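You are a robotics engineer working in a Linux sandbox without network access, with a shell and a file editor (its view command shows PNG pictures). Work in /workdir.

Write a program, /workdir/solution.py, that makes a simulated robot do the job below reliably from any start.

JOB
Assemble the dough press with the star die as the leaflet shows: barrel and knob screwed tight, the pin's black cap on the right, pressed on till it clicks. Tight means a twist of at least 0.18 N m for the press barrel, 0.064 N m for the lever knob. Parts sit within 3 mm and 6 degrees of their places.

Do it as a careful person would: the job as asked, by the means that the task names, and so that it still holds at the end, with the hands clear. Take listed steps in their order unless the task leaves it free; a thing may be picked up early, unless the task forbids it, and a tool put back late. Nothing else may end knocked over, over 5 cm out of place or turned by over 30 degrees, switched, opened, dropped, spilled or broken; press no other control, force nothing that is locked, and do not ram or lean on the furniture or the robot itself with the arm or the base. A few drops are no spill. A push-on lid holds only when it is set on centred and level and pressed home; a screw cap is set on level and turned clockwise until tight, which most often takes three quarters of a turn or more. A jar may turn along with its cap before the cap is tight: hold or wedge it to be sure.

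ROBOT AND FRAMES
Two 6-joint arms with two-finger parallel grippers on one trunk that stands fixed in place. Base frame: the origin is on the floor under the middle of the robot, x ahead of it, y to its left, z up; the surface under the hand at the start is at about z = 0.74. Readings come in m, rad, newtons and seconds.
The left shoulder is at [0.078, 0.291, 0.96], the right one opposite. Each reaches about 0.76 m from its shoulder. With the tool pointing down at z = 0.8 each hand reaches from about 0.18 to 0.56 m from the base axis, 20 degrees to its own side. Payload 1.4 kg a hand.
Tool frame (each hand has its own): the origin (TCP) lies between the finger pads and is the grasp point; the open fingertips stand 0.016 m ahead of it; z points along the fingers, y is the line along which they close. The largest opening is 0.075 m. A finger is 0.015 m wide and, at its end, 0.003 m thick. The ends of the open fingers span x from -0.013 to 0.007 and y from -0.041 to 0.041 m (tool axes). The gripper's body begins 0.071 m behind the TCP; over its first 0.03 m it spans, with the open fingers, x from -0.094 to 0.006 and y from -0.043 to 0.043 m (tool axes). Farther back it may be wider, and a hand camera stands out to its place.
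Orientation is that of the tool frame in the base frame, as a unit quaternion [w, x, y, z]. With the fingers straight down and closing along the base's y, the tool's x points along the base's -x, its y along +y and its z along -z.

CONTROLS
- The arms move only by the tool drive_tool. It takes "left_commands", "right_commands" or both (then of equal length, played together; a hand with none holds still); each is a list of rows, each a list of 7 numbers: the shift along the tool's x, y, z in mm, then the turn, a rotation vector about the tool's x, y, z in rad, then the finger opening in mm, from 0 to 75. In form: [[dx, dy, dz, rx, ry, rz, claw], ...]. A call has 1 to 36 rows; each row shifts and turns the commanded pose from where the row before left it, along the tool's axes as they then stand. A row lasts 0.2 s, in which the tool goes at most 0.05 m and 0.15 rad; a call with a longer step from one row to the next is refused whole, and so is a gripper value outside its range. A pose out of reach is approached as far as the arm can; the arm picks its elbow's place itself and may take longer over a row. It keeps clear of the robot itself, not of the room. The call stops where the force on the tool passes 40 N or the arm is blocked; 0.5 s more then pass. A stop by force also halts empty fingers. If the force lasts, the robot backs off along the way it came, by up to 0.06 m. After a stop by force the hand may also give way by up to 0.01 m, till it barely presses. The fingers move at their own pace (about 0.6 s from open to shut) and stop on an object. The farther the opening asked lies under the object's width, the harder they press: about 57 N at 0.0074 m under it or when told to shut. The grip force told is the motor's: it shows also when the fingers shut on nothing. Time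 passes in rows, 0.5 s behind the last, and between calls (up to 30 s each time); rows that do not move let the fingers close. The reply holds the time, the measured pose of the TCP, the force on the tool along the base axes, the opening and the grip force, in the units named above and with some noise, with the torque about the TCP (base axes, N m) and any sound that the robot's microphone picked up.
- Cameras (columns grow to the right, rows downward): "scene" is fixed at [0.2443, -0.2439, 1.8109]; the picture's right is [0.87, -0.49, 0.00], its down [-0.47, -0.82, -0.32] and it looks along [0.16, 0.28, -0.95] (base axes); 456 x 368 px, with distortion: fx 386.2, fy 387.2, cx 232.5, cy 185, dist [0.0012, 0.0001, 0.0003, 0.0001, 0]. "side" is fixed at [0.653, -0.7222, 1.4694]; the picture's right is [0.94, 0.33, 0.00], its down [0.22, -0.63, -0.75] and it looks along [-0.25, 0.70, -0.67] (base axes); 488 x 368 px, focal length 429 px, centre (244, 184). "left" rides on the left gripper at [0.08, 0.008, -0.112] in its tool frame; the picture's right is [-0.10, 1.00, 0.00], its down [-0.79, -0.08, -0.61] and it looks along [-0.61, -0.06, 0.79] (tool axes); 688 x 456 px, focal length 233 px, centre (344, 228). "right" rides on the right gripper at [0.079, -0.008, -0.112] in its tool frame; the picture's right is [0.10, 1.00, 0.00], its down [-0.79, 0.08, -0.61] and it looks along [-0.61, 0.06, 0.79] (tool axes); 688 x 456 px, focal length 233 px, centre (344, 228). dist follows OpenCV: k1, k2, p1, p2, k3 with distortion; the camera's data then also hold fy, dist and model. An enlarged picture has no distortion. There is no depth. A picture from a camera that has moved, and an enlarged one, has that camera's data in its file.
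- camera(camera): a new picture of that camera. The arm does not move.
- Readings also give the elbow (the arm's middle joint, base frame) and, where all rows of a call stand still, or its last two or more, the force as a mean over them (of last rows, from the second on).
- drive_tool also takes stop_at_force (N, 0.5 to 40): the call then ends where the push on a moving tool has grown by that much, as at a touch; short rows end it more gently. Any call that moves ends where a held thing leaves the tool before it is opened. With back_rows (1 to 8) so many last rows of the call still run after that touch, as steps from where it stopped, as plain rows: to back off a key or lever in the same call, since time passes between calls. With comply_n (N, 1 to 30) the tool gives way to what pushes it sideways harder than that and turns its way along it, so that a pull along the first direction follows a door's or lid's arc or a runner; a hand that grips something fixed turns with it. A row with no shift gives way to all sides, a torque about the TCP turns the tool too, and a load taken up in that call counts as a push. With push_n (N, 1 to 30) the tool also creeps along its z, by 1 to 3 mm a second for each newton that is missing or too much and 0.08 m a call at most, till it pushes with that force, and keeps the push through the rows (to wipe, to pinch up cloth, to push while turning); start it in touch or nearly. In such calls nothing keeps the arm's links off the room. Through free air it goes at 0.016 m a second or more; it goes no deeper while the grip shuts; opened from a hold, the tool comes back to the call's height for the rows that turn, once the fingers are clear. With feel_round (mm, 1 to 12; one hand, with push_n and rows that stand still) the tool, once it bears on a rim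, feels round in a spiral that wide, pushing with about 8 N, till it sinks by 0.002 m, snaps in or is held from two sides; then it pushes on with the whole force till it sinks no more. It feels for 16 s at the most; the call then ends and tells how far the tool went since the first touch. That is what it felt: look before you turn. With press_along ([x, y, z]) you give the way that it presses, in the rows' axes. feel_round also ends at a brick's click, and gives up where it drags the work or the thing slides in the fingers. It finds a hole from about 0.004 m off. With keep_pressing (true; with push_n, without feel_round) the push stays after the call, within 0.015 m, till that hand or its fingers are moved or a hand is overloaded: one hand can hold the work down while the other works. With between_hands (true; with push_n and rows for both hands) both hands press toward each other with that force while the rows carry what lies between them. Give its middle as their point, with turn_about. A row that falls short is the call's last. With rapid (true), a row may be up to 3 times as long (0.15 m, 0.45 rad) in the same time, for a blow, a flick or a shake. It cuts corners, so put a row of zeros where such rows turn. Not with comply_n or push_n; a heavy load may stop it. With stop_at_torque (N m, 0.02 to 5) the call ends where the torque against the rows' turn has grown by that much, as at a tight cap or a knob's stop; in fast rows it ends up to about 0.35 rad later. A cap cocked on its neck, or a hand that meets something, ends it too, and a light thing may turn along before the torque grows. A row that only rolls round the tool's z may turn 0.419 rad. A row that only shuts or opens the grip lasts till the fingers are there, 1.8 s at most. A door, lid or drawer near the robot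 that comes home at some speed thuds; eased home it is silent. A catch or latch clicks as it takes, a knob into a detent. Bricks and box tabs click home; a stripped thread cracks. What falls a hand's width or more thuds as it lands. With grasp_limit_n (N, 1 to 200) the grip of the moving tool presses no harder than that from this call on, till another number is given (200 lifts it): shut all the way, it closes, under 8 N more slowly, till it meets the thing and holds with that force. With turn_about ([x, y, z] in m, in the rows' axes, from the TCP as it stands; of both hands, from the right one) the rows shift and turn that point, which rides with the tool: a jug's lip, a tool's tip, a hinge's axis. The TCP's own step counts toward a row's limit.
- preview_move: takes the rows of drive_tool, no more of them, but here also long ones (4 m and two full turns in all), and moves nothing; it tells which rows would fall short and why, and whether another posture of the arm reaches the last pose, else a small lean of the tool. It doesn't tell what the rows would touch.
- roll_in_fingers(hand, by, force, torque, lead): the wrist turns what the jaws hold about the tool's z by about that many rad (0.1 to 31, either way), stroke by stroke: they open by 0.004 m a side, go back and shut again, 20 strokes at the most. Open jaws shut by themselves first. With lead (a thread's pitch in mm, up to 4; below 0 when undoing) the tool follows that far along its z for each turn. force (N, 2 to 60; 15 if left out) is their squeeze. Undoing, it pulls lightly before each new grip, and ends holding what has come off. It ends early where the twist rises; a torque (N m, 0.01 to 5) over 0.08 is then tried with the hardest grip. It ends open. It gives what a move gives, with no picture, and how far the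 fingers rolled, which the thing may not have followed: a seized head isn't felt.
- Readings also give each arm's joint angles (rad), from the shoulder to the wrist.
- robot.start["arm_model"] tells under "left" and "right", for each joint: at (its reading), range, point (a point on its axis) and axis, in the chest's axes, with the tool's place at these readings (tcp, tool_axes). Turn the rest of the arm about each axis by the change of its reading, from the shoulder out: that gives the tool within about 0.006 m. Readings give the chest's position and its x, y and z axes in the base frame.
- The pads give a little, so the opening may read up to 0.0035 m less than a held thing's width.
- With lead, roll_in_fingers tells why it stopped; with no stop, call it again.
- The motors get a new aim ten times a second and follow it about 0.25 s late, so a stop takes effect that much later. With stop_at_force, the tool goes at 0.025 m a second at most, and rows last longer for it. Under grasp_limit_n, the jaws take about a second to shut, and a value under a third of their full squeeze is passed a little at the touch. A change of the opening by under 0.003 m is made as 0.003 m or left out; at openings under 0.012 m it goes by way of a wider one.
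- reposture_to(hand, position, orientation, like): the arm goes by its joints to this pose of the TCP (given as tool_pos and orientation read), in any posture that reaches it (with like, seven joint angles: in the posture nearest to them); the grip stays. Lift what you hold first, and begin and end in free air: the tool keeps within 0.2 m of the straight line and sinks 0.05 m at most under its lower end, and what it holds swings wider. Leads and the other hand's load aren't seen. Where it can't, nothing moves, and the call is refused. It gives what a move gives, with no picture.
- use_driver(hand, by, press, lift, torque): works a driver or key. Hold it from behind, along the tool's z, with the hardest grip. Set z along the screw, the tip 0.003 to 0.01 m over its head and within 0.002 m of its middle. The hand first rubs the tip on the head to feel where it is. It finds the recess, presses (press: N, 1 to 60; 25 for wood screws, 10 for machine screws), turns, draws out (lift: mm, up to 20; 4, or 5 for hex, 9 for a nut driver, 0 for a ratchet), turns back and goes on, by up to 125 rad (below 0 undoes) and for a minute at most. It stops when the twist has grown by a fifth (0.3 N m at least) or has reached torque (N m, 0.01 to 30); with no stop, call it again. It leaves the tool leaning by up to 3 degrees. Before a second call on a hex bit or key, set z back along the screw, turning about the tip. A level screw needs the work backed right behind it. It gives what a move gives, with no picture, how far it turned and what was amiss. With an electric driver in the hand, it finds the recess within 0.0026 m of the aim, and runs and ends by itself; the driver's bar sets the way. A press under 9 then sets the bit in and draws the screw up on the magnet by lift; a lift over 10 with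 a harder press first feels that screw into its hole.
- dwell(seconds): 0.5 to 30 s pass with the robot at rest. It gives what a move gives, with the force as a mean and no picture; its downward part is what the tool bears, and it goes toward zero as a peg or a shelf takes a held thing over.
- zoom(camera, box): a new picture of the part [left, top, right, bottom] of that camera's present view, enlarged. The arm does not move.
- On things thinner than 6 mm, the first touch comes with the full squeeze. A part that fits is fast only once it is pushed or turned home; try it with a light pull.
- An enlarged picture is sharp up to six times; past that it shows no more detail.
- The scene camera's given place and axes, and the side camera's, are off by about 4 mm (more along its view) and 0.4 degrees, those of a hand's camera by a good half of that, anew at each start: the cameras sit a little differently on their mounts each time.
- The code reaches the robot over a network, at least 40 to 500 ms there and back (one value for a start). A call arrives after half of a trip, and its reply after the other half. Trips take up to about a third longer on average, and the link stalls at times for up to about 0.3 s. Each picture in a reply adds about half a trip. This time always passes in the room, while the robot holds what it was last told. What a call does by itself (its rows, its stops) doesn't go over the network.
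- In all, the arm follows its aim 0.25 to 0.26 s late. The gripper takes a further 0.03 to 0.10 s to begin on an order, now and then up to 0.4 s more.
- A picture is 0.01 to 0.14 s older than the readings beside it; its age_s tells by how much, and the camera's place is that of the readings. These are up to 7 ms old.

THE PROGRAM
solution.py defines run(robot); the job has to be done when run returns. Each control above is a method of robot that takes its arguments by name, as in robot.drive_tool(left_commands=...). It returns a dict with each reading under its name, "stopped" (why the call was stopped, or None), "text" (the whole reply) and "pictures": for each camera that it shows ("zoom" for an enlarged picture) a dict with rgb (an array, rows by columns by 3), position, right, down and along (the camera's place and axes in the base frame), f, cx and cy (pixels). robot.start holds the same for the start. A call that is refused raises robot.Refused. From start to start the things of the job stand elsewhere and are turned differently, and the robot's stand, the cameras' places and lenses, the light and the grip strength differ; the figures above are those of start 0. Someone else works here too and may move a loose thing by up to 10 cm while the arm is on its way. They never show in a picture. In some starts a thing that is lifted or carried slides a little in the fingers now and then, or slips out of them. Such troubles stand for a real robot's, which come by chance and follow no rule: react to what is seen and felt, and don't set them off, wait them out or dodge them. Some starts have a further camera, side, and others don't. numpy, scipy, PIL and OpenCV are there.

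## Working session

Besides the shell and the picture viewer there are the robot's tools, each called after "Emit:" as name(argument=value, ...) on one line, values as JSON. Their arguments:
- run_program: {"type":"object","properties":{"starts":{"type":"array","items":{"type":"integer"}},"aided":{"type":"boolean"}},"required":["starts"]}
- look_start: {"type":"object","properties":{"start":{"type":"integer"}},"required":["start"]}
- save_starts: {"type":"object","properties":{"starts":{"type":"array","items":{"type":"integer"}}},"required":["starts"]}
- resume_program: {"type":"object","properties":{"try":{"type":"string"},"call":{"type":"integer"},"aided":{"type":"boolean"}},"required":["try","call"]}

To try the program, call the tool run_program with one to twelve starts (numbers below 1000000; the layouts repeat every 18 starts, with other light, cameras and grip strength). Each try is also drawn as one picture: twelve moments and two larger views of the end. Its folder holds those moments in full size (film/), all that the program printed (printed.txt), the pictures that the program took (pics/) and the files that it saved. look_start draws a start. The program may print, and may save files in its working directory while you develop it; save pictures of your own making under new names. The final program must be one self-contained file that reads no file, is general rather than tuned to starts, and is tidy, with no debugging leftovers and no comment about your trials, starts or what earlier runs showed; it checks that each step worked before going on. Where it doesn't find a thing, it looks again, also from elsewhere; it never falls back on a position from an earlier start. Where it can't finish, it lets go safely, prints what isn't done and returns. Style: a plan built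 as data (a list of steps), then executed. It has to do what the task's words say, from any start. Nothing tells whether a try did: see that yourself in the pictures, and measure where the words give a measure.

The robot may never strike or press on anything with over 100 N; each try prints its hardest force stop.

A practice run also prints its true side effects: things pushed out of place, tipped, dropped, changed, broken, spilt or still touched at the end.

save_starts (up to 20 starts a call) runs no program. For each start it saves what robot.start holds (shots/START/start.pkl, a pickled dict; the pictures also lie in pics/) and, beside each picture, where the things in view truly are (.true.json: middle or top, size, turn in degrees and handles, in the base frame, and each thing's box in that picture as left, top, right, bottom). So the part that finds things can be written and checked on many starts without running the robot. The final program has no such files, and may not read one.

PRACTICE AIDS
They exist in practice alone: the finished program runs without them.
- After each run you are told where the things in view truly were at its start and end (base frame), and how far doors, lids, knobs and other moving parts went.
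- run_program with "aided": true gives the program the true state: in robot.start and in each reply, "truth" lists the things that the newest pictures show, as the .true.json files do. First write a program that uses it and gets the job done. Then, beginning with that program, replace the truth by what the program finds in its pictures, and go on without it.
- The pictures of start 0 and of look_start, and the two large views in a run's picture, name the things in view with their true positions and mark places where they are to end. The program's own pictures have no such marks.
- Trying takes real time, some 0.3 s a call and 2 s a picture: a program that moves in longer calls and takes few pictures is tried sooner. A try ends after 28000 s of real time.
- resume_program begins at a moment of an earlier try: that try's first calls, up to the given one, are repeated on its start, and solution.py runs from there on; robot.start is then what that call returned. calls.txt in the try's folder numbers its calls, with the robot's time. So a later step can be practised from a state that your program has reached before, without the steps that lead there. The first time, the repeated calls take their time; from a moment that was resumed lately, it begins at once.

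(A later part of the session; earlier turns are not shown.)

```bash
cd /workdir; cat src/i_grips.py src/j_handle.py src/k_steps.py
```

```text
# ---------------------------------------------------------------- how the parts are held

ROLLS = turns(EZ, np.arange(24) * -15 * DEG)
HOVER = 45.0


def holds(width, point, depth, tilts, liked=25, headings=(0,), dislike=0.0):
    """Ways to hold a part: the middle of the pads, depth along the fingers, meets a point of it."""
    return [(shift(*point) @ down(heading * DEG, tilt * DEG) @ shift(2.5, 0, -depth), width, dislike + 0.003 * abs(tilt - liked))
            for tilt in tilts for heading in headings]


class Handling:
    """The ways to hold a part; those of makeshift only serve to shift it on the table."""

    def __init__(self, ways, makeshift=(), squeeze=30.0, lift=HOVER, spare=26.0, rolls=ROLLS):
        self.holds, self.widths, self.dislike = map(np.array, zip(*ways, *makeshift))
        self.proper = np.arange(len(self.holds)) < len(ways)
        self.squeeze, self.lift, self.rolls = squeeze, lift, rolls
        self.wide, self.slack = min(self.widths[0] + spare, OPEN), self.widths[0] + 12


HANDLING = {
    "dish": Handling(holds(54, (0, 0, 14), 6, range(0, 51, 10)) + holds(54, (0, 0, 15), 9, range(0, 51, 10), dislike=0.08), squeeze=25.0),
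    "die": Handling(holds(43, (0, 0, 11), 11.5, range(0, 46, 5))),
    "barrel": Handling(holds(49.5, (0, 0, 50), 4, range(-60, 141, 10))
                       + holds(49.5, (0, 0, 46), 11, range(-60, 141, 10), dislike=0.05), spare=15.0),
    "piston": Handling(holds(24, (0, 0, 66), 6, range(0, 71, 10))),
    "lever": Handling([way for y in (0, 20, -20) for way in
                       holds(16, (0, y, 11.5), 9, range(-20, 41, 10), headings=(90, -90), dislike=0.001 * abs(y))],
                      holds(8, STUD + 6 * EZ, 12, (15, 30), headings=range(0, 360, 30), dislike=0.25),
                      squeeze=45.0, rolls=ROLLS[:1]),
    "pin": Handling(holds(22, (0, 0, 63), 10, range(0, 56, 5)), squeeze=60.0, lift=60.0),
    "cap": Handling(holds(22, (0, 0, 11), 10, range(0, 46, 5)), squeeze=60.0),
    "knob": Handling(holds(34, (0, 0, 18), 8, range(0, 51, 10), liked=15), spare=20.0),
    "stand": Handling(holds(35.6, (0, 79.4, 158), 2, range(-45, 46, 15), liked=0, headings=(0, 180))
                      + holds(40.6, (0, 76, 176), 2, range(-45, 46, 15), liked=0, headings=(90, -90), dislike=0.1),
                      squeeze=60.0, lift=55.0, rolls=ROLLS[:1]),
    "post": Handling([way for z in (105, 120, 135) for way in
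                      holds(35.6, (0, 79.4, z), 3, range(20, 101, 10), liked=55, headings=(180,))],
                     squeeze=40.0, spare=22.0, rolls=ROLLS[:1]),
    "press": Handling([(shift(z=70) @ down(0, tilt * DEG) @ shift(-5.5, 0, -16), 0, 0.003 * tilt) for tilt in range(10, 51, 10)]),
    "nudge": Handling([(shift(0, -2.3, 10) @ down(90 * DEG, tilt * DEG) @ turn(EZ, roll * DEG) @ shift(z=-16), 0, 0.003 * abs(tilt - 40))
                       for tilt in range(25, 66, 10) for roll in (90, -90)], rolls=ROLLS[:1]),
}


def comfort(*postures):
    """A mark for a set of postures: positive if all of them keep clear of the joints' ends."""
    room = np.min([joint_room(joints) for joints in postures], 0)
    bent = np.nan_to_num(np.abs(postures[0][..., 4:]) @ [0.06, 0.04])
    return np.where(room > 0.07, 0.5 + np.minimum(room, 0.35) - bent, 0.0)


def rate_stances(cell, arm, tools, back, gap, without=(), tries=24):
    """Marks for tool poses (holds by rolls) that are reached along a line from back; 0 where one cannot be."""
    flat = tools.reshape(-1, 4, 4)
    postures = [arm.joints_for(shift(*back * share) @ flat) for share in (0, 0.4, 1)]
    marks = comfort(*postures) * (carry_balls(flat, HAND_BALLS) @ [0, 0, 1, -1] > TABLE_Z).all(1)
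    rank = np.argsort(np.argsort(-marks.reshape(tools.shape[:2]), 1), 1).ravel()
    marks[rank >= tries] = 0
    for joints in postures:
        left = np.flatnonzero(marks > 0)
        if len(left):
            around, above = cell.clearance(arm, joints[left], gap, without=without, alone=True)
            marks[left] = np.where((around > 2) & (above > 1), marks[left] - 0.012 * np.maximum(12 - around, 0) / 2, 0)
    return marks.reshape(tools.shape[:2])


class Stances:
    """For a part at a pose, the best tool pose and its mark for each arm and hold."""

    def __init__(self, cell, name, at, back, gap, without=(), tries=24, sweep=0):
        handling, self.at = HANDLING[name], at
        tools = at @ handling.rolls[None] @ handling.holds[:, None]
        marks = np.array([rate_stances(cell, arm, tools, np.asarray(back, float), gap, without, tries) for arm in cell.arms.values()])
        marks = np.min([np.roll(marks, -i, 2) for i in range(sweep + 1)], 0)
        self.marks = np.where(marks.max(2) > 0, marks.max(2) - handling.dislike, 0)
        self.tools = tools[np.arange(len(tools)), marks.argmax(2)]


def lying(name, x, y, yaw):
    """The pose of a round part that lies on its side with its middle here and its top toward yaw."""
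    height, middle, tilt = LYING[name]
    return on_table(x, y, yaw) @ shift(z=height) @ turn(EY, tilt * DEG) @ shift(z=-middle)


LYING = {"barrel": (25.5, 35, 93)}


def free_spots(cell, name, radius):
    """Places where a part can be put down for a new grip: one near each arm and one between them."""
    grid = np.array(list(itertools.product(range(290, 561, 15), range(-330, 331, 15))), float)
    balls = np.c_[grid, np.full(len(grid), TABLE_Z + 12), np.full(len(grid), radius + 25.0)]
    room = np.min([thing.gaps(balls) for thing in cell.bodies([name]) + cell.clutter], 0)
    reach = np.array([np.hypot(grid[:, 0] - 60, grid[:, 1] - 300 * side) for side in SIDES.values()])
    strains = [np.abs(reach[0] - 350), np.abs(reach[1] - 350), reach.max(0) - 350]
    return [grid[np.argmax(np.minimum(room, 20) + 10 * np.minimum(room + 12, 0) - 0.25 * strain)] for strain in strains]


def resting_poses(cell, name):
    yaws = np.arange(0, 360, 20) * DEG
    if name == "lever":
        return [on_table(x, y, yaw) for x, y in free_spots(cell, name, 60) for yaw in yaws]
    spots = free_spots(cell, name, 35 if name == "barrel" else 22)
    poses = [on_table(x, y) for x, y in spots if name != "pin"]
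    return poses + [lying(name, x, y, yaw) for x, y in spots for yaw in yaws if name in LYING]


class Carry:
    """One arm's way with a part: the hold, the tool poses at both ends, and where it rests if this is not yet its seat."""

    def __init__(self, cell, name, start, end, marks, rest=None):
        index = np.unravel_index(marks.argmax(), marks.shape)
        self.name, self.arm, self.mark, self.rest = name, list(cell.arms.values())[index[0]], marks.max(), rest
        self.hold, self.width = HANDLING[name].holds[index[1]], HANDLING[name].widths[index[1]]
        self.start, self.end = start.tools[index], end.tools[index]


def plan_carry(cell, name, seat):
    """The next carry that brings a loose part to the stances at its seat, by way of up to two rests if need be."""
    handling = HANDLING[name]
    start = Stances(cell, name, cell.loose[name], handling.lift * EZ, handling.wide)
    onward = seat.marks * handling.proper
    best = Carry(cell, name, start, seat, np.minimum(start.marks, onward))
    if best.mark > 0.4:
        return best
    rests = [Stances(cell, name, at, HOVER * EZ, handling.wide, [name], tries=2) for at in resting_poses(cell, name)]
    rests = [rest for rest in rests if min(body.gaps(Body(SHAPES[name], rest.at).balls()).min()
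                                           for body in cell.bodies([name]) + cell.clutter) > 10]
    for _ in range(2):
        through = [np.minimum(rest.marks, np.minimum(rest.marks, onward).max()) * 0.75 for rest in rests]
        for rest, marks in zip(rests, through):
            best = max(best, Carry(cell, name, start, rest, np.minimum(start.marks, marks), rest.at), key=lambda c: c.mark)
        onward = np.max(through + [onward], 0)
    if best.mark <= 0:
        raise Trouble(f"no way to take the {name}")
    return best


# ---------------------------------------------------------------- taking parts and putting them down

def park(cell, arm):
    goal = shift(225, 335 * SIDES[arm.hand], 1010) @ down(0, 5 * DEG)
    if np.linalg.norm(arm.tool[:3, 3] - goal[:3, 3]) > 30:
        cell.travel(arm, goal)


def go_alone(cell, arm, tool):
    """Travels to a pose, with the other arm out of the way."""
    other = cell.other(arm)
    ahead = arm.balls(np.linspace(arm.joints, arm.joints_for(tool), 8), load=arm.load).reshape(-1, 4)
    if other.gaps(ahead + [0, 0, 0, 15]).min() < ROOMY:
        park(cell, other)
    cell.travel(arm, tool)


def holds_it(arm):
    return abs(arm.gap - arm.width + 1) < 4.5


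def let_go(cell, arm, opening, back):
    """Opens the fingers and draws the hand back."""
    cell.set_claw(arm, opening)
    arm.part, arm.load = None, None
    cell.move(arm, arm.line(shift(*back) @ arm.tool, 16))


def pick(cell, carry):
    """Takes a part from the table; False if it is not where it was or does not come along."""
    arm, name, handling = carry.arm, carry.name, HANDLING[carry.name]
    relative = invert(cell.loose[name]) @ carry.start
    arm.claw = handling.wide
    go_alone(cell, arm, shift(z=handling.lift) @ carry.start)
    if cell.see_loose(arm, name) is None:
        return False
    cell.settle(arm, cell.loose[name] @ relative, within=1.5)
    cell.set_claw(arm, 0.0, grasp_limit_n=handling.squeeze)
    held = invert(arm.tool) @ cell.loose[name]
    arm.part, arm.width, arm.load = name, carry.width, Body(SHAPES[name], shift(y=-(held @ relative)[1, 3]) @ held)
    if not holds_it(arm):
        let_go(cell, arm, handling.wide, handling.lift * EZ)
        return False
    cell.move(arm, arm.line(shift(z=handling.lift) @ arm.tool, 5 if name == "pin" else 12))
    del cell.loose[name]
    cell.see_load(arm)
    return True


def upright_on(at, target):
    """A round part's pose moved onto a target with the least turning."""
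    return pose(swing(at[:3, 2], target[:3, 2])[:3, :3] @ at[:3, :3], target[:3, 3])


def tool_for(arm, target):
    """The tool pose that brings the held part to a pose."""
    if arm.part != "lever":
        target = upright_on(arm.tool @ arm.load.at, target)
    return target @ invert(arm.load.at)


def put_down(cell, carry):
    arm, name = carry.arm, carry.name
    go_alone(cell, arm, shift(z=HOVER) @ carry.end)
    cell.see_load(arm)
    cell.settle(arm, tool_for(arm, shift(z=4) @ carry.rest), within=2)
    cell.glide(arm, tool_for(arm, shift(z=-1.5) @ carry.rest), 2, free=False)
    cell.loose[name] = carry.rest
    let_go(cell, arm, HANDLING[name].wide, HOVER * EZ)
    cell.see_loose(arm, name)


def fetch(cell, name, seat, back):
    """Brings a part to where it stands back from its seat (both in the stand's frame); returns the arm that has it."""
    for _ in range(8):
        way = cell.stand[:3, :3] @ back
        stances = Stances(cell, name, cell.stand @ seat, way, HANDLING[name].slack, [name])
        carry = plan_carry(cell, name, stances)
        if not pick(cell, carry):
            continue
        if carry.rest is not None:
            put_down(cell, carry)
            continue
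        go_alone(cell, carry.arm, shift(*way) @ carry.end)
        return carry.arm
    raise Trouble(f"the {name} could not be fetched")


def align(cell, arm, seat):
    """Brings the held part to a pose in the stand's frame by sight; returns the stand's pose as this hand sees it."""
    for _ in range(4):
        stand = cell.see_stand(arm)
        if stand is None or not cell.see_load(arm):
            raise Trouble(f"the {arm.part} or the stand is not seen")
        goal = tool_for(arm, stand @ seat)
        if np.linalg.norm(carry(arm.tool - goal, arm.tip)) < 4:
            break
        cell.settle(arm, goal, 2.0, arm.tip)
    return stand


# ---------------------------------------------------------------- fitting parts

def standoff(arm, seat):
    """How far the held part still stands back from a seat along its axis."""
    return carry(invert(seat) @ arm.tool, arm.tip)[2]


def slide(cell, arm, target, pace=2.0):
    """Takes the held part straight toward a pose, in or near touch."""
    cell.glide(arm, tool_for(arm, target), pace, arm.tip, free=False)
    cell.calibration.doubt_stand(0.7)


SEARCH = [(0, 0), (0, 0)] + [(r * np.cos(a), r * np.sin(a)) for r, a in zip([1.6] * 4 + [2.8] * 6, np.arange(10) * 2.4)]


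def enter(cell, arm, seat, clear, depth=7.0):
    """Leads the held part's foot into the mouth that lies clear mm back from its seat. Returns the seat as seen."""
    for x, y in SEARCH:
        found = align(cell, arm, seat @ shift(x, y, clear + 6)) @ seat
        for _ in range(2):
            slide(cell, arm, found @ shift(x, y, clear - depth))
            if standoff(arm, found) < clear - depth / 2:
                return found @ shift(x / 2, y / 2)
        cell.glide(arm, tool_for(arm, found @ shift(z=clear + 6)), about=arm.tip)
    raise Trouble(f"the {arm.part} does not go in")


def bottom(cell, arm, seat, beyond=3.0):
    """Slides the held part on until it goes no farther; returns how far it then stands back from its seat."""
    for _ in range(4):
        before = standoff(arm, seat)
        slide(cell, arm, seat @ shift(z=-beyond), 3.0 if before > 15 else 2.0)
        if standoff(arm, seat) < 1.0 or before - standoff(arm, seat) < 0.7:
            break
    return standoff(arm, seat)


def nudge(cell, name, start, end, reach):
    """Pushes a part along the stand's y with the fingertips; the poses are the part's, reach is from there to its face."""
    way, face = cell.stand[:3, :3] @ (start - end)[:3, 3], shift(y=-reach)
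    stances = Stances(cell, "nudge", cell.stand @ end @ face, way * (1 + 9 / np.linalg.norm(way)), 0, [name])
    plan = Carry(cell, name, stances, stances, stances.marks)
    if plan.mark <= 0:
        raise Trouble(f"no way to push the {name}")
    arm, relative = plan.arm, invert(cell.stand @ end) @ plan.end
    arm.claw = 0.0
    go_alone(cell, arm, cell.stand @ shift(0, -12, 20) @ start @ relative)
    stand = cell.see_stand(arm)
    if stand is None:
        raise Trouble("the stand is not seen")
    cell.settle(arm, stand @ shift(y=-8) @ start @ relative, within=1.5)
    cell.glide(arm, stand @ shift(y=-6) @ end @ relative, 5, free=False)
    for _ in range(2):
        cell.glide(arm, stand @ shift(y=1.5) @ end @ relative, 2, free=False)
    cell.mounted[name] = end
    cell.calibration.doubt_stand(1.5)
    cell.move(arm, arm.line(stand @ shift(0, -35, 20) @ end @ relative, 12))
    return arm


def stroke_plan(cell, name, at):
    """The arm and the tool poses of the longest easy clockwise stroke on a part."""
    handling, best = HANDLING[name], (0, None, None)
    tools = at @ ROLLS[None] @ handling.holds[:, None]
    for arm in cell.arms.values():
        marks = rate_stances(cell, arm, tools, 12 * EZ, handling.slack, [name])
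        for count in range(4, 11):
            runs = np.min([np.roll(marks, -i, 1) for i in range(count)], 0)
            runs = np.where(runs > 0, runs + 0.05 * count - 2 * handling.dislike[:, None], 0)
            hold, first = np.unravel_index(runs.argmax(), runs.shape)
            if runs.max() > best[0]:
                best = runs.max(), arm, (np.roll(tools[hold], -first, 0)[0], (count - 1) * 15 * DEG)
    if best[1] is None:
        raise Trouble(f"no way to turn the {name}")
    return best[1], *best[2]


def arc(arm, at, relative, start, end, step):
    """Postures that take the tool round a part's axis, clockwise for growing angles."""
    angles = np.linspace(start, end, int(abs(end - start) / step) + 2)[1:]
    return arm.joints_for(at @ turns(EZ, -angles) @ relative)
```

```bash
cd /workdir; cat exp/dev.py exp/calib.py exp/steps.py exp/e6.py exp/e8.py exp/e9.py
```

```text
import pickle, time, os, sys, traceback
from PIL import Image
np.set_printoptions(precision=2,suppress=True,linewidth=200)
LOG=open('log.txt','w')
T0=time.time(); NOW=[0.0]; CALLS=[0]; TRUTH={}
def log(*a): print(f'[{CALLS[0]} {NOW[0]:.0f}s]',*a,file=LOG,flush=True)
def v6(v): return np.array(v)*[1,1,1,1/DEG,1/DEG,1/DEG]
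NAMES={'stand':'press stand','dish':'catch dish','die':'star die','barrel':'press barrel','piston':'press piston','lever':'press lever','block':'pin block','cap':'pin cap','knob':'lever knob','pin':'pivot pin'}
class Spy:
    def __init__(s,r):
        s.r=r; s.start=r.start; s.Refused=r.Refused; s.take(r.start)
    def take(s,rep):
        if 'time_s' in rep: NOW[0]=rep['time_s']
        for t in rep.get('truth') or []: TRUTH[t['name']]=t
    def __getattr__(s,n):
        f=getattr(s.r,n)
        def call(**k):
            CALLS[0]+=1; rep=f(**k); s.take(rep); s.last=rep
            if rep.get('stopped'): log('STOP',n,rep['stopped'][:110])
            for line in rep.get('text','').split('\n'):
                if n not in('camera','zoom') and not line.startswith(('left','right','time','chest','truth','stopped in')) and line.strip(): log('  text:',line[:300])
            return rep
        return call
def true_pose(name,truth=None):
    t=(truth or TRUTH).get(NAMES[name])
    if t is None: return None
    c=np.array(t['centre'])*1000; yaw=t['yaw']*DEG
    if name=='barrel' and t['tilt']>45:
        return shift(c[0],c[1],TABLE_Z+25.6)@turn(EZ,yaw)@turn(EY,93*DEG)@shift(z=-35)
    if name=='pin': return on_table(c[0],c[1])@shift(z=5)
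    return on_table(c[0],c[1],yaw)
def from_truth(cell):
    cell.calibration.set_stand(true_pose('stand'),1.0)
    for n in NAMES:
        if n!='stand' and true_pose(n) is not None: cell.loose[n]=true_pose(n)
    for n in ('noodle die','salt dough tub','play colour box'):
        t=TRUTH.get(n)
        if t:
            a,b,c=np.array(t['size'])*1000; cell.clutter.append(Body([Block('white',(-a/2,a/2),(-b/2,b/2),(0,c))],on_table(*np.array(t['centre'][:2])*1000,t['yaw']*DEG)))
def draw(view,bodies,others=(),scale=1):
    im=cv2.resize(view.rgb,None,fx=scale,fy=scale,interpolation=cv2.INTER_CUBIC).clip(0,255).astype(np.uint8)
    for b in bodies:
        o=Outline(view,b,list(others),4,4.0)
        if not len(o.points): continue
        g,m=o.nearest(np.zeros(len(o.points)),1.5)
        for p,mm,w in zip(o.pixels,m,o.worth):
            c=((0,255,0) if w==1 else (0,255,255)) if mm>0.25 else (255,0,255)
            cv2.circle(im,tuple(np.rint(((p+.5)*scale-.5)*16).astype(int)),14,c,-1,cv2.LINE_AA,4)
    return im
os.makedirs('fits',exist_ok=True); NFIT=[0]; QUIET=[False]
_fit=Fit.__init__
def fit_init(s,views,body,modes,others=(),*a,**k):
    _fit(s,views,body,modes,others,*a,**k)
    if QUIET[0]: return
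    name=next((n for n,sh in SHAPES.items() if sh is body.shapes),'x'); NFIT[0]+=1
    tag=f'{NFIT[0]:03d}_{name}'
    log('   fit',tag,f'sup {s.support:.2f} cov {s.cover:.2f} n {s.count} f {views[0].f[0]:.0f}','moved',v6(step_between(body.at,s.at)).round(1),'sd',v6(np.sqrt(np.diag(s.remaining))).round(1))
    Image.fromarray(draw(views[0],[Body(body.shapes,s.at)],others)).save(f'fits/{tag}.jpg',quality=88)
    v=views[0]
    pickle.dump(dict(rgb=v.rgb.astype(np.uint8),at=v.at,f=v.f,centre=v.centre,table=v.table,name=name,guess=body.at,modes=modes,result=s.at,
        others=[(next((n for n,sh in SHAPES.items() if sh is o.shapes),None) or ('hand',float(o.shapes[-2].corners[:,1].min()*2)),o.at) for o in others]),open(f'fits/{tag}.pkl','wb'))
Fit.__init__=fit_init
def save(cell,tag):
    d=dict(state=cell.calibration.state,cov=cell.calibration.covariance,loose=cell.loose,mounted=cell.mounted,tc=cell.table_colours,truth=TRUTH,calls=CALLS[0],
           clutter=[(c.shapes[0].low,c.shapes[0].high,c.at) if isinstance(c,Body) else c.__dict__ for c in cell.clutter],
           pics={k:{**p,'rgb':p['rgb']} for k,p in cell.robot.start['pictures'].items()},
           arms={h:dict(aim=a.aim,claw=a.claw,part=a.part,load=None if a.load is None else a.load.at,mount=a.mount,joints=a.joints,gap=a.gap,width=a.width,lag=(a.lag.state,a.lag.covariance)) for h,a in cell.arms.items()},last=cell.robot.last if False else None,start={k:v for k,v in cell.robot.start.items() if k!='pictures'})
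    pickle.dump(d,open(f'cp_{tag}.pkl','wb')); log('CHECKPOINT',tag,'call',CALLS[0])
def restore(robot,path,cls):
    d=pickle.load(open(path,'rb')); robot.start={**d['start'],'pictures':d['pics']}; cell=cls(robot); CALLS[0]=d['calls']; TRUTH.update(d['truth'])
    cell.calibration.state,cell.calibration.covariance,cell.loose,cell.mounted,cell.table_colours=d['state'],d['cov'],d['loose'],d['mounted'],d['tc']
    for c in d['clutter']:
        if isinstance(c,tuple): cell.clutter.append(Body([Block('white',*zip(c[0],c[1]))],c[2]))
        else: o=Clutter.__new__(Clutter); o.__dict__.update(c); cell.clutter.append(o)
    for h,a in d['arms'].items():
        arm=cell.arms[h]; arm.aim,arm.claw,arm.part,arm.mount,arm.joints,arm.gap=a['aim'],a['claw'],a['part'],a['mount'],a['joints'],a['gap']
        if 'lag' in a: arm.lag.state,arm.lag.covariance=a['lag']
        arm.width=a['width']; arm.load=None if a['load'] is None else Body(SHAPES[a['part']],a['load'])
    return cell
def lookouts(cell,arm,target):
    out=[]
    heading=np.arctan2(target[1]-300*SIDES[arm.hand],target[0]-60)
    for dy,pitch,lean,d in itertools.product(np.arange(-45,46,15),np.arange(0,51,10),(-20,0,20),(110,150,200)):
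        out.append(shift(*target)@down(heading+dy*DEG,pitch*DEG,lean*DEG)@shift(20,0,-d))
    out=np.array(out); q=arm.joints_for(out); out=out[(joint_room(q)>0.15)&(np.abs(np.nan_to_num(q[:,5]))<1.3)]; return out
def calibrate(cell):
    for arm in cell.arms.values():
        park(cell,cell.other(arm))
        c=lookouts(cell,arm,carry(cell.stand,[0,10,70])); q=arm.joints_for(c)
        ok=np.minimum(*cell.clearance(arm,q))>24; c,q=c[ok],q[ok]
        seen=[np.median(q,0)]
        for k in range(3):
            d=np.min([np.linalg.norm(q-s,axis=1) for s in seen],0); i=d.argmin() if k==0 else d.argmax(); seen.append(q[i])
            cell.travel(arm,c[i])
            if k==0 and arm.hand=='left' and TRUTH:
                cell.picture('scene'); cell.clutter.clear(); from_truth(cell)
            r=cell.see_stand(arm)
def where(cell,arm,stand,tag):
    d=invert(stand)@arm.tool@arm.load.at
    log(tag,'part in stand',d[:3,3],'axis',d[:3,2]/DEG,'F',arm.force,'T',arm.torque,'gap',arm.gap)
def snap(cell,tag,point,r=60,cams=('side','scene')):
    for cam in cams:
        if cam not in cell.robot.start['pictures']: continue
        v=cell.picture(cam,View(cell.robot.start['pictures'][cam]),point+r*np.r_[np.eye(3),-np.eye(3)],6)
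        Image.fromarray(v.rgb.astype(np.uint8)).save(f'fits/s{CALLS[0]:03d}_{tag}_{cam}.jpg',quality=90)
def observe(cell,arm,target,pitches,headings=None,d=(50,70,100),park_other=False):
    out=[];cost=[]
    heading=np.arctan2(target[1]-300*SIDES[arm.hand],target[0]-60)
    hs=heading+np.arange(-75,76,15)*DEG if headings is None else np.array(headings)*DEG
    for (i,h),(k,pitch),dd,x in itertools.product(enumerate(hs),enumerate(pitches),d,(10,40)):
        out.append(shift(*target)@down(h,pitch*DEG)@shift(-x,0,-dd)); cost.append(k*1.0+dd*0.01+x*0.005+(abs(h-heading) if headings is None else i*0.7))
    out=np.array(out); q=arm.joints_for(out); ok=joint_room(q)>0.1; out,q,cost=out[ok],q[ok],np.array(cost)[ok]
    if not len(q): log('no view'); return False
    ok=np.minimum(*cell.clearance(arm,q))>14
    if not ok.any(): log('no view'); return False
    cell.travel(arm,out[ok][cost[ok].argmin()]); return True
def off(cell,name,at):
    if at is None: log(name,'NOT SEEN'); return
    d=invert(SEATS[name])@at; log('SEAT',name,d[:3,3],'tilt',round(angle_between(d[:3,2],EZ)/DEG,1))
def w2(arm,seat,tag):
    d=invert(seat)@arm.tool@arm.load.at; log(tag,carry(d,carry(invert(arm.load.at),arm.tip))-carry(invert(arm.load.at),arm.tip),'axis',d[:2,2]/DEG,'yaw',round(yaw_of(d)/DEG,1),'F',arm.force,'T',arm.torque,'gap',round(arm.gap,1))
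_slide=slide
def slide(cell,arm,target,*a,**k):
    _slide(cell,arm,target,*a,**k); w2(arm,target,'  slide-target')
_settle=Cell.settle
def settle_(s,arm,tool,*a,**k):
    c=CALLS[0]; r=_settle(s,arm,tool,*a,**k); log('  settle',round(r,1),'calls',CALLS[0]-c); return r
Cell.settle=settle_
def do_dish(cell):
    start=shift(0,-68,BASE_TOP)
    arm=fetch(cell,'dish',start,np.array([0,0,35.])); stand=align(cell,arm,shift(z=7)@start)
    bottom(cell,arm,stand@start,1.5); cell.relax(arm)
    cell.mounted['dish']=start; let_go(cell,arm,68,35*EZ)
    arm=nudge(cell,'dish',start,SEATS['dish'],27); off(cell,'dish',cell.see_mounted(arm,'dish',SEATS['dish']))
def do_drop(cell,name,clear,hover,rest=0,depth=7):
    seat=SEATS[name]@shift(z=rest)
    arm=fetch(cell,name,seat,np.array([0,0,clear+hover])); found=enter(cell,arm,seat,clear,depth); log('bottom',bottom(cell,arm,found)); cell.relax(arm)
    cell.mounted[name]=seat; let_go(cell,arm,HANDLING[name].slack,30*EZ)
    at=cell.see_mounted(arm,name,seat,(2,2,5)); off(cell,name,at)
    if at is not None: cell.mounted[name]=at

_pick=pick
def pick(cell,c):
    r=_pick(cell,c)
    if not r:
        log('pick failed',c.name); park(cell,c.arm); cell.picture('scene'); cell.loose[c.name]=true_pose(c.name)
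    return r
def do_lever(cell):
    seat=SEATS['lever']; short=seat@shift(y=-4)
    arm=fetch(cell,'lever',short,np.array([0,0,45.])); found=enter(cell,arm,short,25,9)
    slide(cell,arm,found@shift(z=8),3); s=cell.see_stand(arm); found=(found if s is None else s@short); slide(cell,arm,found@shift(z=0.5))
    snap(cell,'lever',carry(cell.stand,PIVOT),50)
    for _ in range(2): slide(cell,arm,found@shift(0,5.5,0))
    cell.relax(arm); cell.mounted['lever']=seat; let_go(cell,arm,HANDLING['lever'].slack,30*EZ)
    at=cell.see_mounted(arm,'lever',seat,(1,4,1),1); off(cell,'lever',at); snap(cell,'lever',carry(cell.stand,PIVOT),50)
def do_pin(cell):
    seat=SEATS['pin']
    arm=fetch(cell,'pin',shift(-3)@seat,np.array([-66,0,0])); save(cell,'pinheld'); found=enter(cell,arm,seat,54.8,8)
    snap(cell,'pin',carry(cell.stand,PIVOT),50)
    for z in (38,28,18,8,0):
        slide(cell,arm,found@shift(z=z)); s=cell.see_stand(arm); cell.see_load(arm)
        if s is not None: w2(arm,s@seat,'seen'); log('stand',v6(step_between(cell.stand,s)))
    snap(cell,'pin',carry(cell.stand,PIVOT),50)
    return arm

def hold_post(cell,arm,side):
    H=HANDLING['post']; back=np.array([side*35.,0,25])
    st=Stances(cell,'post',cell.stand,cell.stand[:3,:3]@back,H.wide)
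    mask=np.array([a is arm for a in cell.arms.values()])[:,None]*((invert(cell.stand)@st.tools)[...,0,2]*side<0)
    plan=Carry(cell,'post',st,st,st.marks*mask); log('post',plan.mark,st.marks.round(2))
    rel=invert(cell.stand)@plan.end; arm.claw=H.wide
    cell.travel(arm,cell.stand@shift(*back)@rel); s=cell.see_stand(arm); s=cell.stand if s is None else s
    cell.settle(arm,s@rel); cell.set_claw(arm,0,grasp_limit_n=H.squeeze); log('post gap',arm.gap,arm.force,arm.joints)
    arm.base=arm.joints; cell.calibration.doubt_stand(2); return s@shift(*back)@rel
def lean(cell,arm,force,about=(0,0,0),base=None):
    base=arm.joints if base is None else base
    st=arm.strain(base,force,about); return np.linspace(arm.aim,base+st+arm.lag.at(np.sign(st)*(np.abs(st)>0.004)*0.5),4)[1:]
def run(robot):
    robot=Spy(robot); cell=Cell(robot); from_truth(cell); calibrate(cell); save(cell,'cal')
    do_dish(cell); save(cell,'dish')
    do_drop(cell,'die',6,25,depth=6); save(cell,'die')
    do_drop(cell,'barrel',12.2,20,7.3); save(cell,'barrel')
    log('real',time.time()-T0)
def run(robot):
    robot=Spy(robot); cell=restore(robot,'/workdir/runs/020_start7/cp_pinheld.pkl',Cell)
    cell.mounted['lever']=SEATS['lever']; seat=SEATS['pin']
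    arm=cell.arms['left']; other=cell.arms['right']; log('tilt',angle_between(arm.load.at[:3,2],-EZ)/DEG,arm.joints)
    away=hold_post(cell,other,1)
    cell.drive({other:lean(cell,other,-8*EZ,base=other.base)}); log('leaning',other.force,other.tool[:3,3]-tool_at('right',other.base)[:3,3]*0)
    save(cell,'held')
    found=align(cell,arm,seat@shift(z=61))@seat
    for k in range(14):
        so=standoff(arm,found); slide(cell,arm,found@shift(z=max(so-(12 if k==0 else 10),-3)))
        s=cell.see_stand(arm); cell.see_load(arm)
        if s is not None: found=s@seat; w2(arm,found,'seen'); log('   stand',s[:2,3],yaw_of(s)/DEG,'tilt',s[:2,2]/DEG,'other F',other.force)
        if standoff(arm,found)<1.5: break
    snap(cell,'pin',carry(cell.stand,PIVOT),50)
    cell.relax(arm); cell.relax(other); cell.set_claw(other,HANDLING['post'].wide); cell.move(other,other.line(away))
    save(cell,'pin')
    log('real',time.time()-T0)
def tip_edge(tool,way):
    w=tool[:3,:3].T@way
    return np.array([np.interp(w[0],(-0.08,0.08),(-6.5,5.5)),0,16])
def run(robot):
    robot=Spy(robot); cell=restore(robot,'/workdir/runs/021_start7/cp_pin.pkl',Cell)
    cell.mounted['lever']=SEATS['lever']; L=cell.arms['left']; Rt=cell.arms['right']
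    ex=cell.stand[:3,0]
    cell.mounted['pin']=SEATS['pin']@shift(z=4); let_go(cell,L,36,-ex*24)
    cell.set_claw(L,0.0); s=cell.see_stand(L); log('pin seen',cell.see_mounted(L,'pin',cell.mounted['pin'],(1,1,4),1))
    edge=tip_edge(L.tool,ex); head=carry(s@SEATS['pin'],[0,0,70])
    def at(d): return shift(*(head+ex*d-carry(L.tool,edge)))@L.tool
    cell.settle(L,at(-8),about=edge)
    for _ in range(2):
        cell.glide(L,at(2),2,edge,False); log('push',(carry(L.tool,edge)-head)@s[:3,:3],L.force)
    cell.relax(L); cell.mounted['pin']=SEATS['pin']; log('relaxed',(carry(L.tool,edge)-head)@s[:3,:3],L.force)
    snap(cell,'pinhome',carry(cell.stand,PIVOT),50); log(TRUTH['pivot pin']['centre'],TRUTH['press stand'])
    seat=SEATS['cap']
    stances=Stances(cell,'cap',cell.stand@shift(3)@seat,ex*28,HANDLING['cap'].slack,['cap']); stances.marks[0]=0
    c=plan_carry(cell,'cap',stances); log('plan',c.arm.hand,c.mark,c.rest,angle_between(c.hold[:3,2],-EZ)/DEG)
    rel=invert(cell.loose['cap'])@c.start; Rt.claw=HANDLING['cap'].wide
    globals()['go_alone']=lambda cell,arm,tool: cell.travel(arm,tool)
    assert pick(cell,c)
    cell.travel(Rt,shift(*ex*28)@c.end); save(cell,'capheld')
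    found=enter(cell,Rt,seat,14.2,6); log('bottom',bottom(cell,Rt,found)); w2(Rt,found,'cap'); log('left',(carry(L.tool,edge)-head)@s[:3,:3],L.force)
    snap(cell,'cap',carry(cell.stand,PIVOT),50); log(TRUTH['pivot pin']['centre'],TRUTH['pin cap']['centre'],TRUTH['press stand'])
    cell.relax(Rt); save(cell,'capon')
    base={a:a.joints for a in (L,Rt)}; pts={L:edge,Rt:Rt.tip}; sg={L:1,Rt:-1}
    for F in (3,6,9,12,15,18,22,26,30):
        aims={}
        for a in (L,Rt):
            st=a.strain(base[a],sg[a]*F*ex,pts[a]); aims[a]=np.linspace(a.aim,base[a]+st+a.lag.at(np.sign(st)*(np.abs(st)>0.004)),4)[1:]
        cell.heard=''; cell.drive(aims)
        log(F,'L',(carry(L.tool,edge)-head)@s[:3,:3],L.force@s[:3,:3],'R',carry(invert(s)@Rt.tool,Rt.tip)-seat[:3,3],Rt.force@s[:3,:3])
        if 'click' in cell.heard: break
    snap(cell,'pressed',carry(cell.stand,PIVOT),50); log(TRUTH['pivot pin']['centre'],TRUTH['pin cap']['centre'],TRUTH['press stand'])
    cell.drive({a:np.linspace(a.aim,base[a]+a.lag.at(0),7)[1:] for a in (L,Rt)})
    cell.mounted['cap']=seat; let_go(cell,Rt,36,ex*25); cell.move(L,L.line(shift(*-ex*25)@L.tool))
    off(cell,'cap',cell.see_mounted(Rt,'cap',seat,(1,1,3),1)); off(cell,'pin',cell.see_mounted(L,'pin',SEATS['pin'],(1,1,3),1))
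    snap(cell,'done',carry(cell.stand,PIVOT),50); log(TRUTH['pivot pin']['centre'],TRUTH['pin cap']['centre'],TRUTH['press stand'])
    save(cell,'cap')
```

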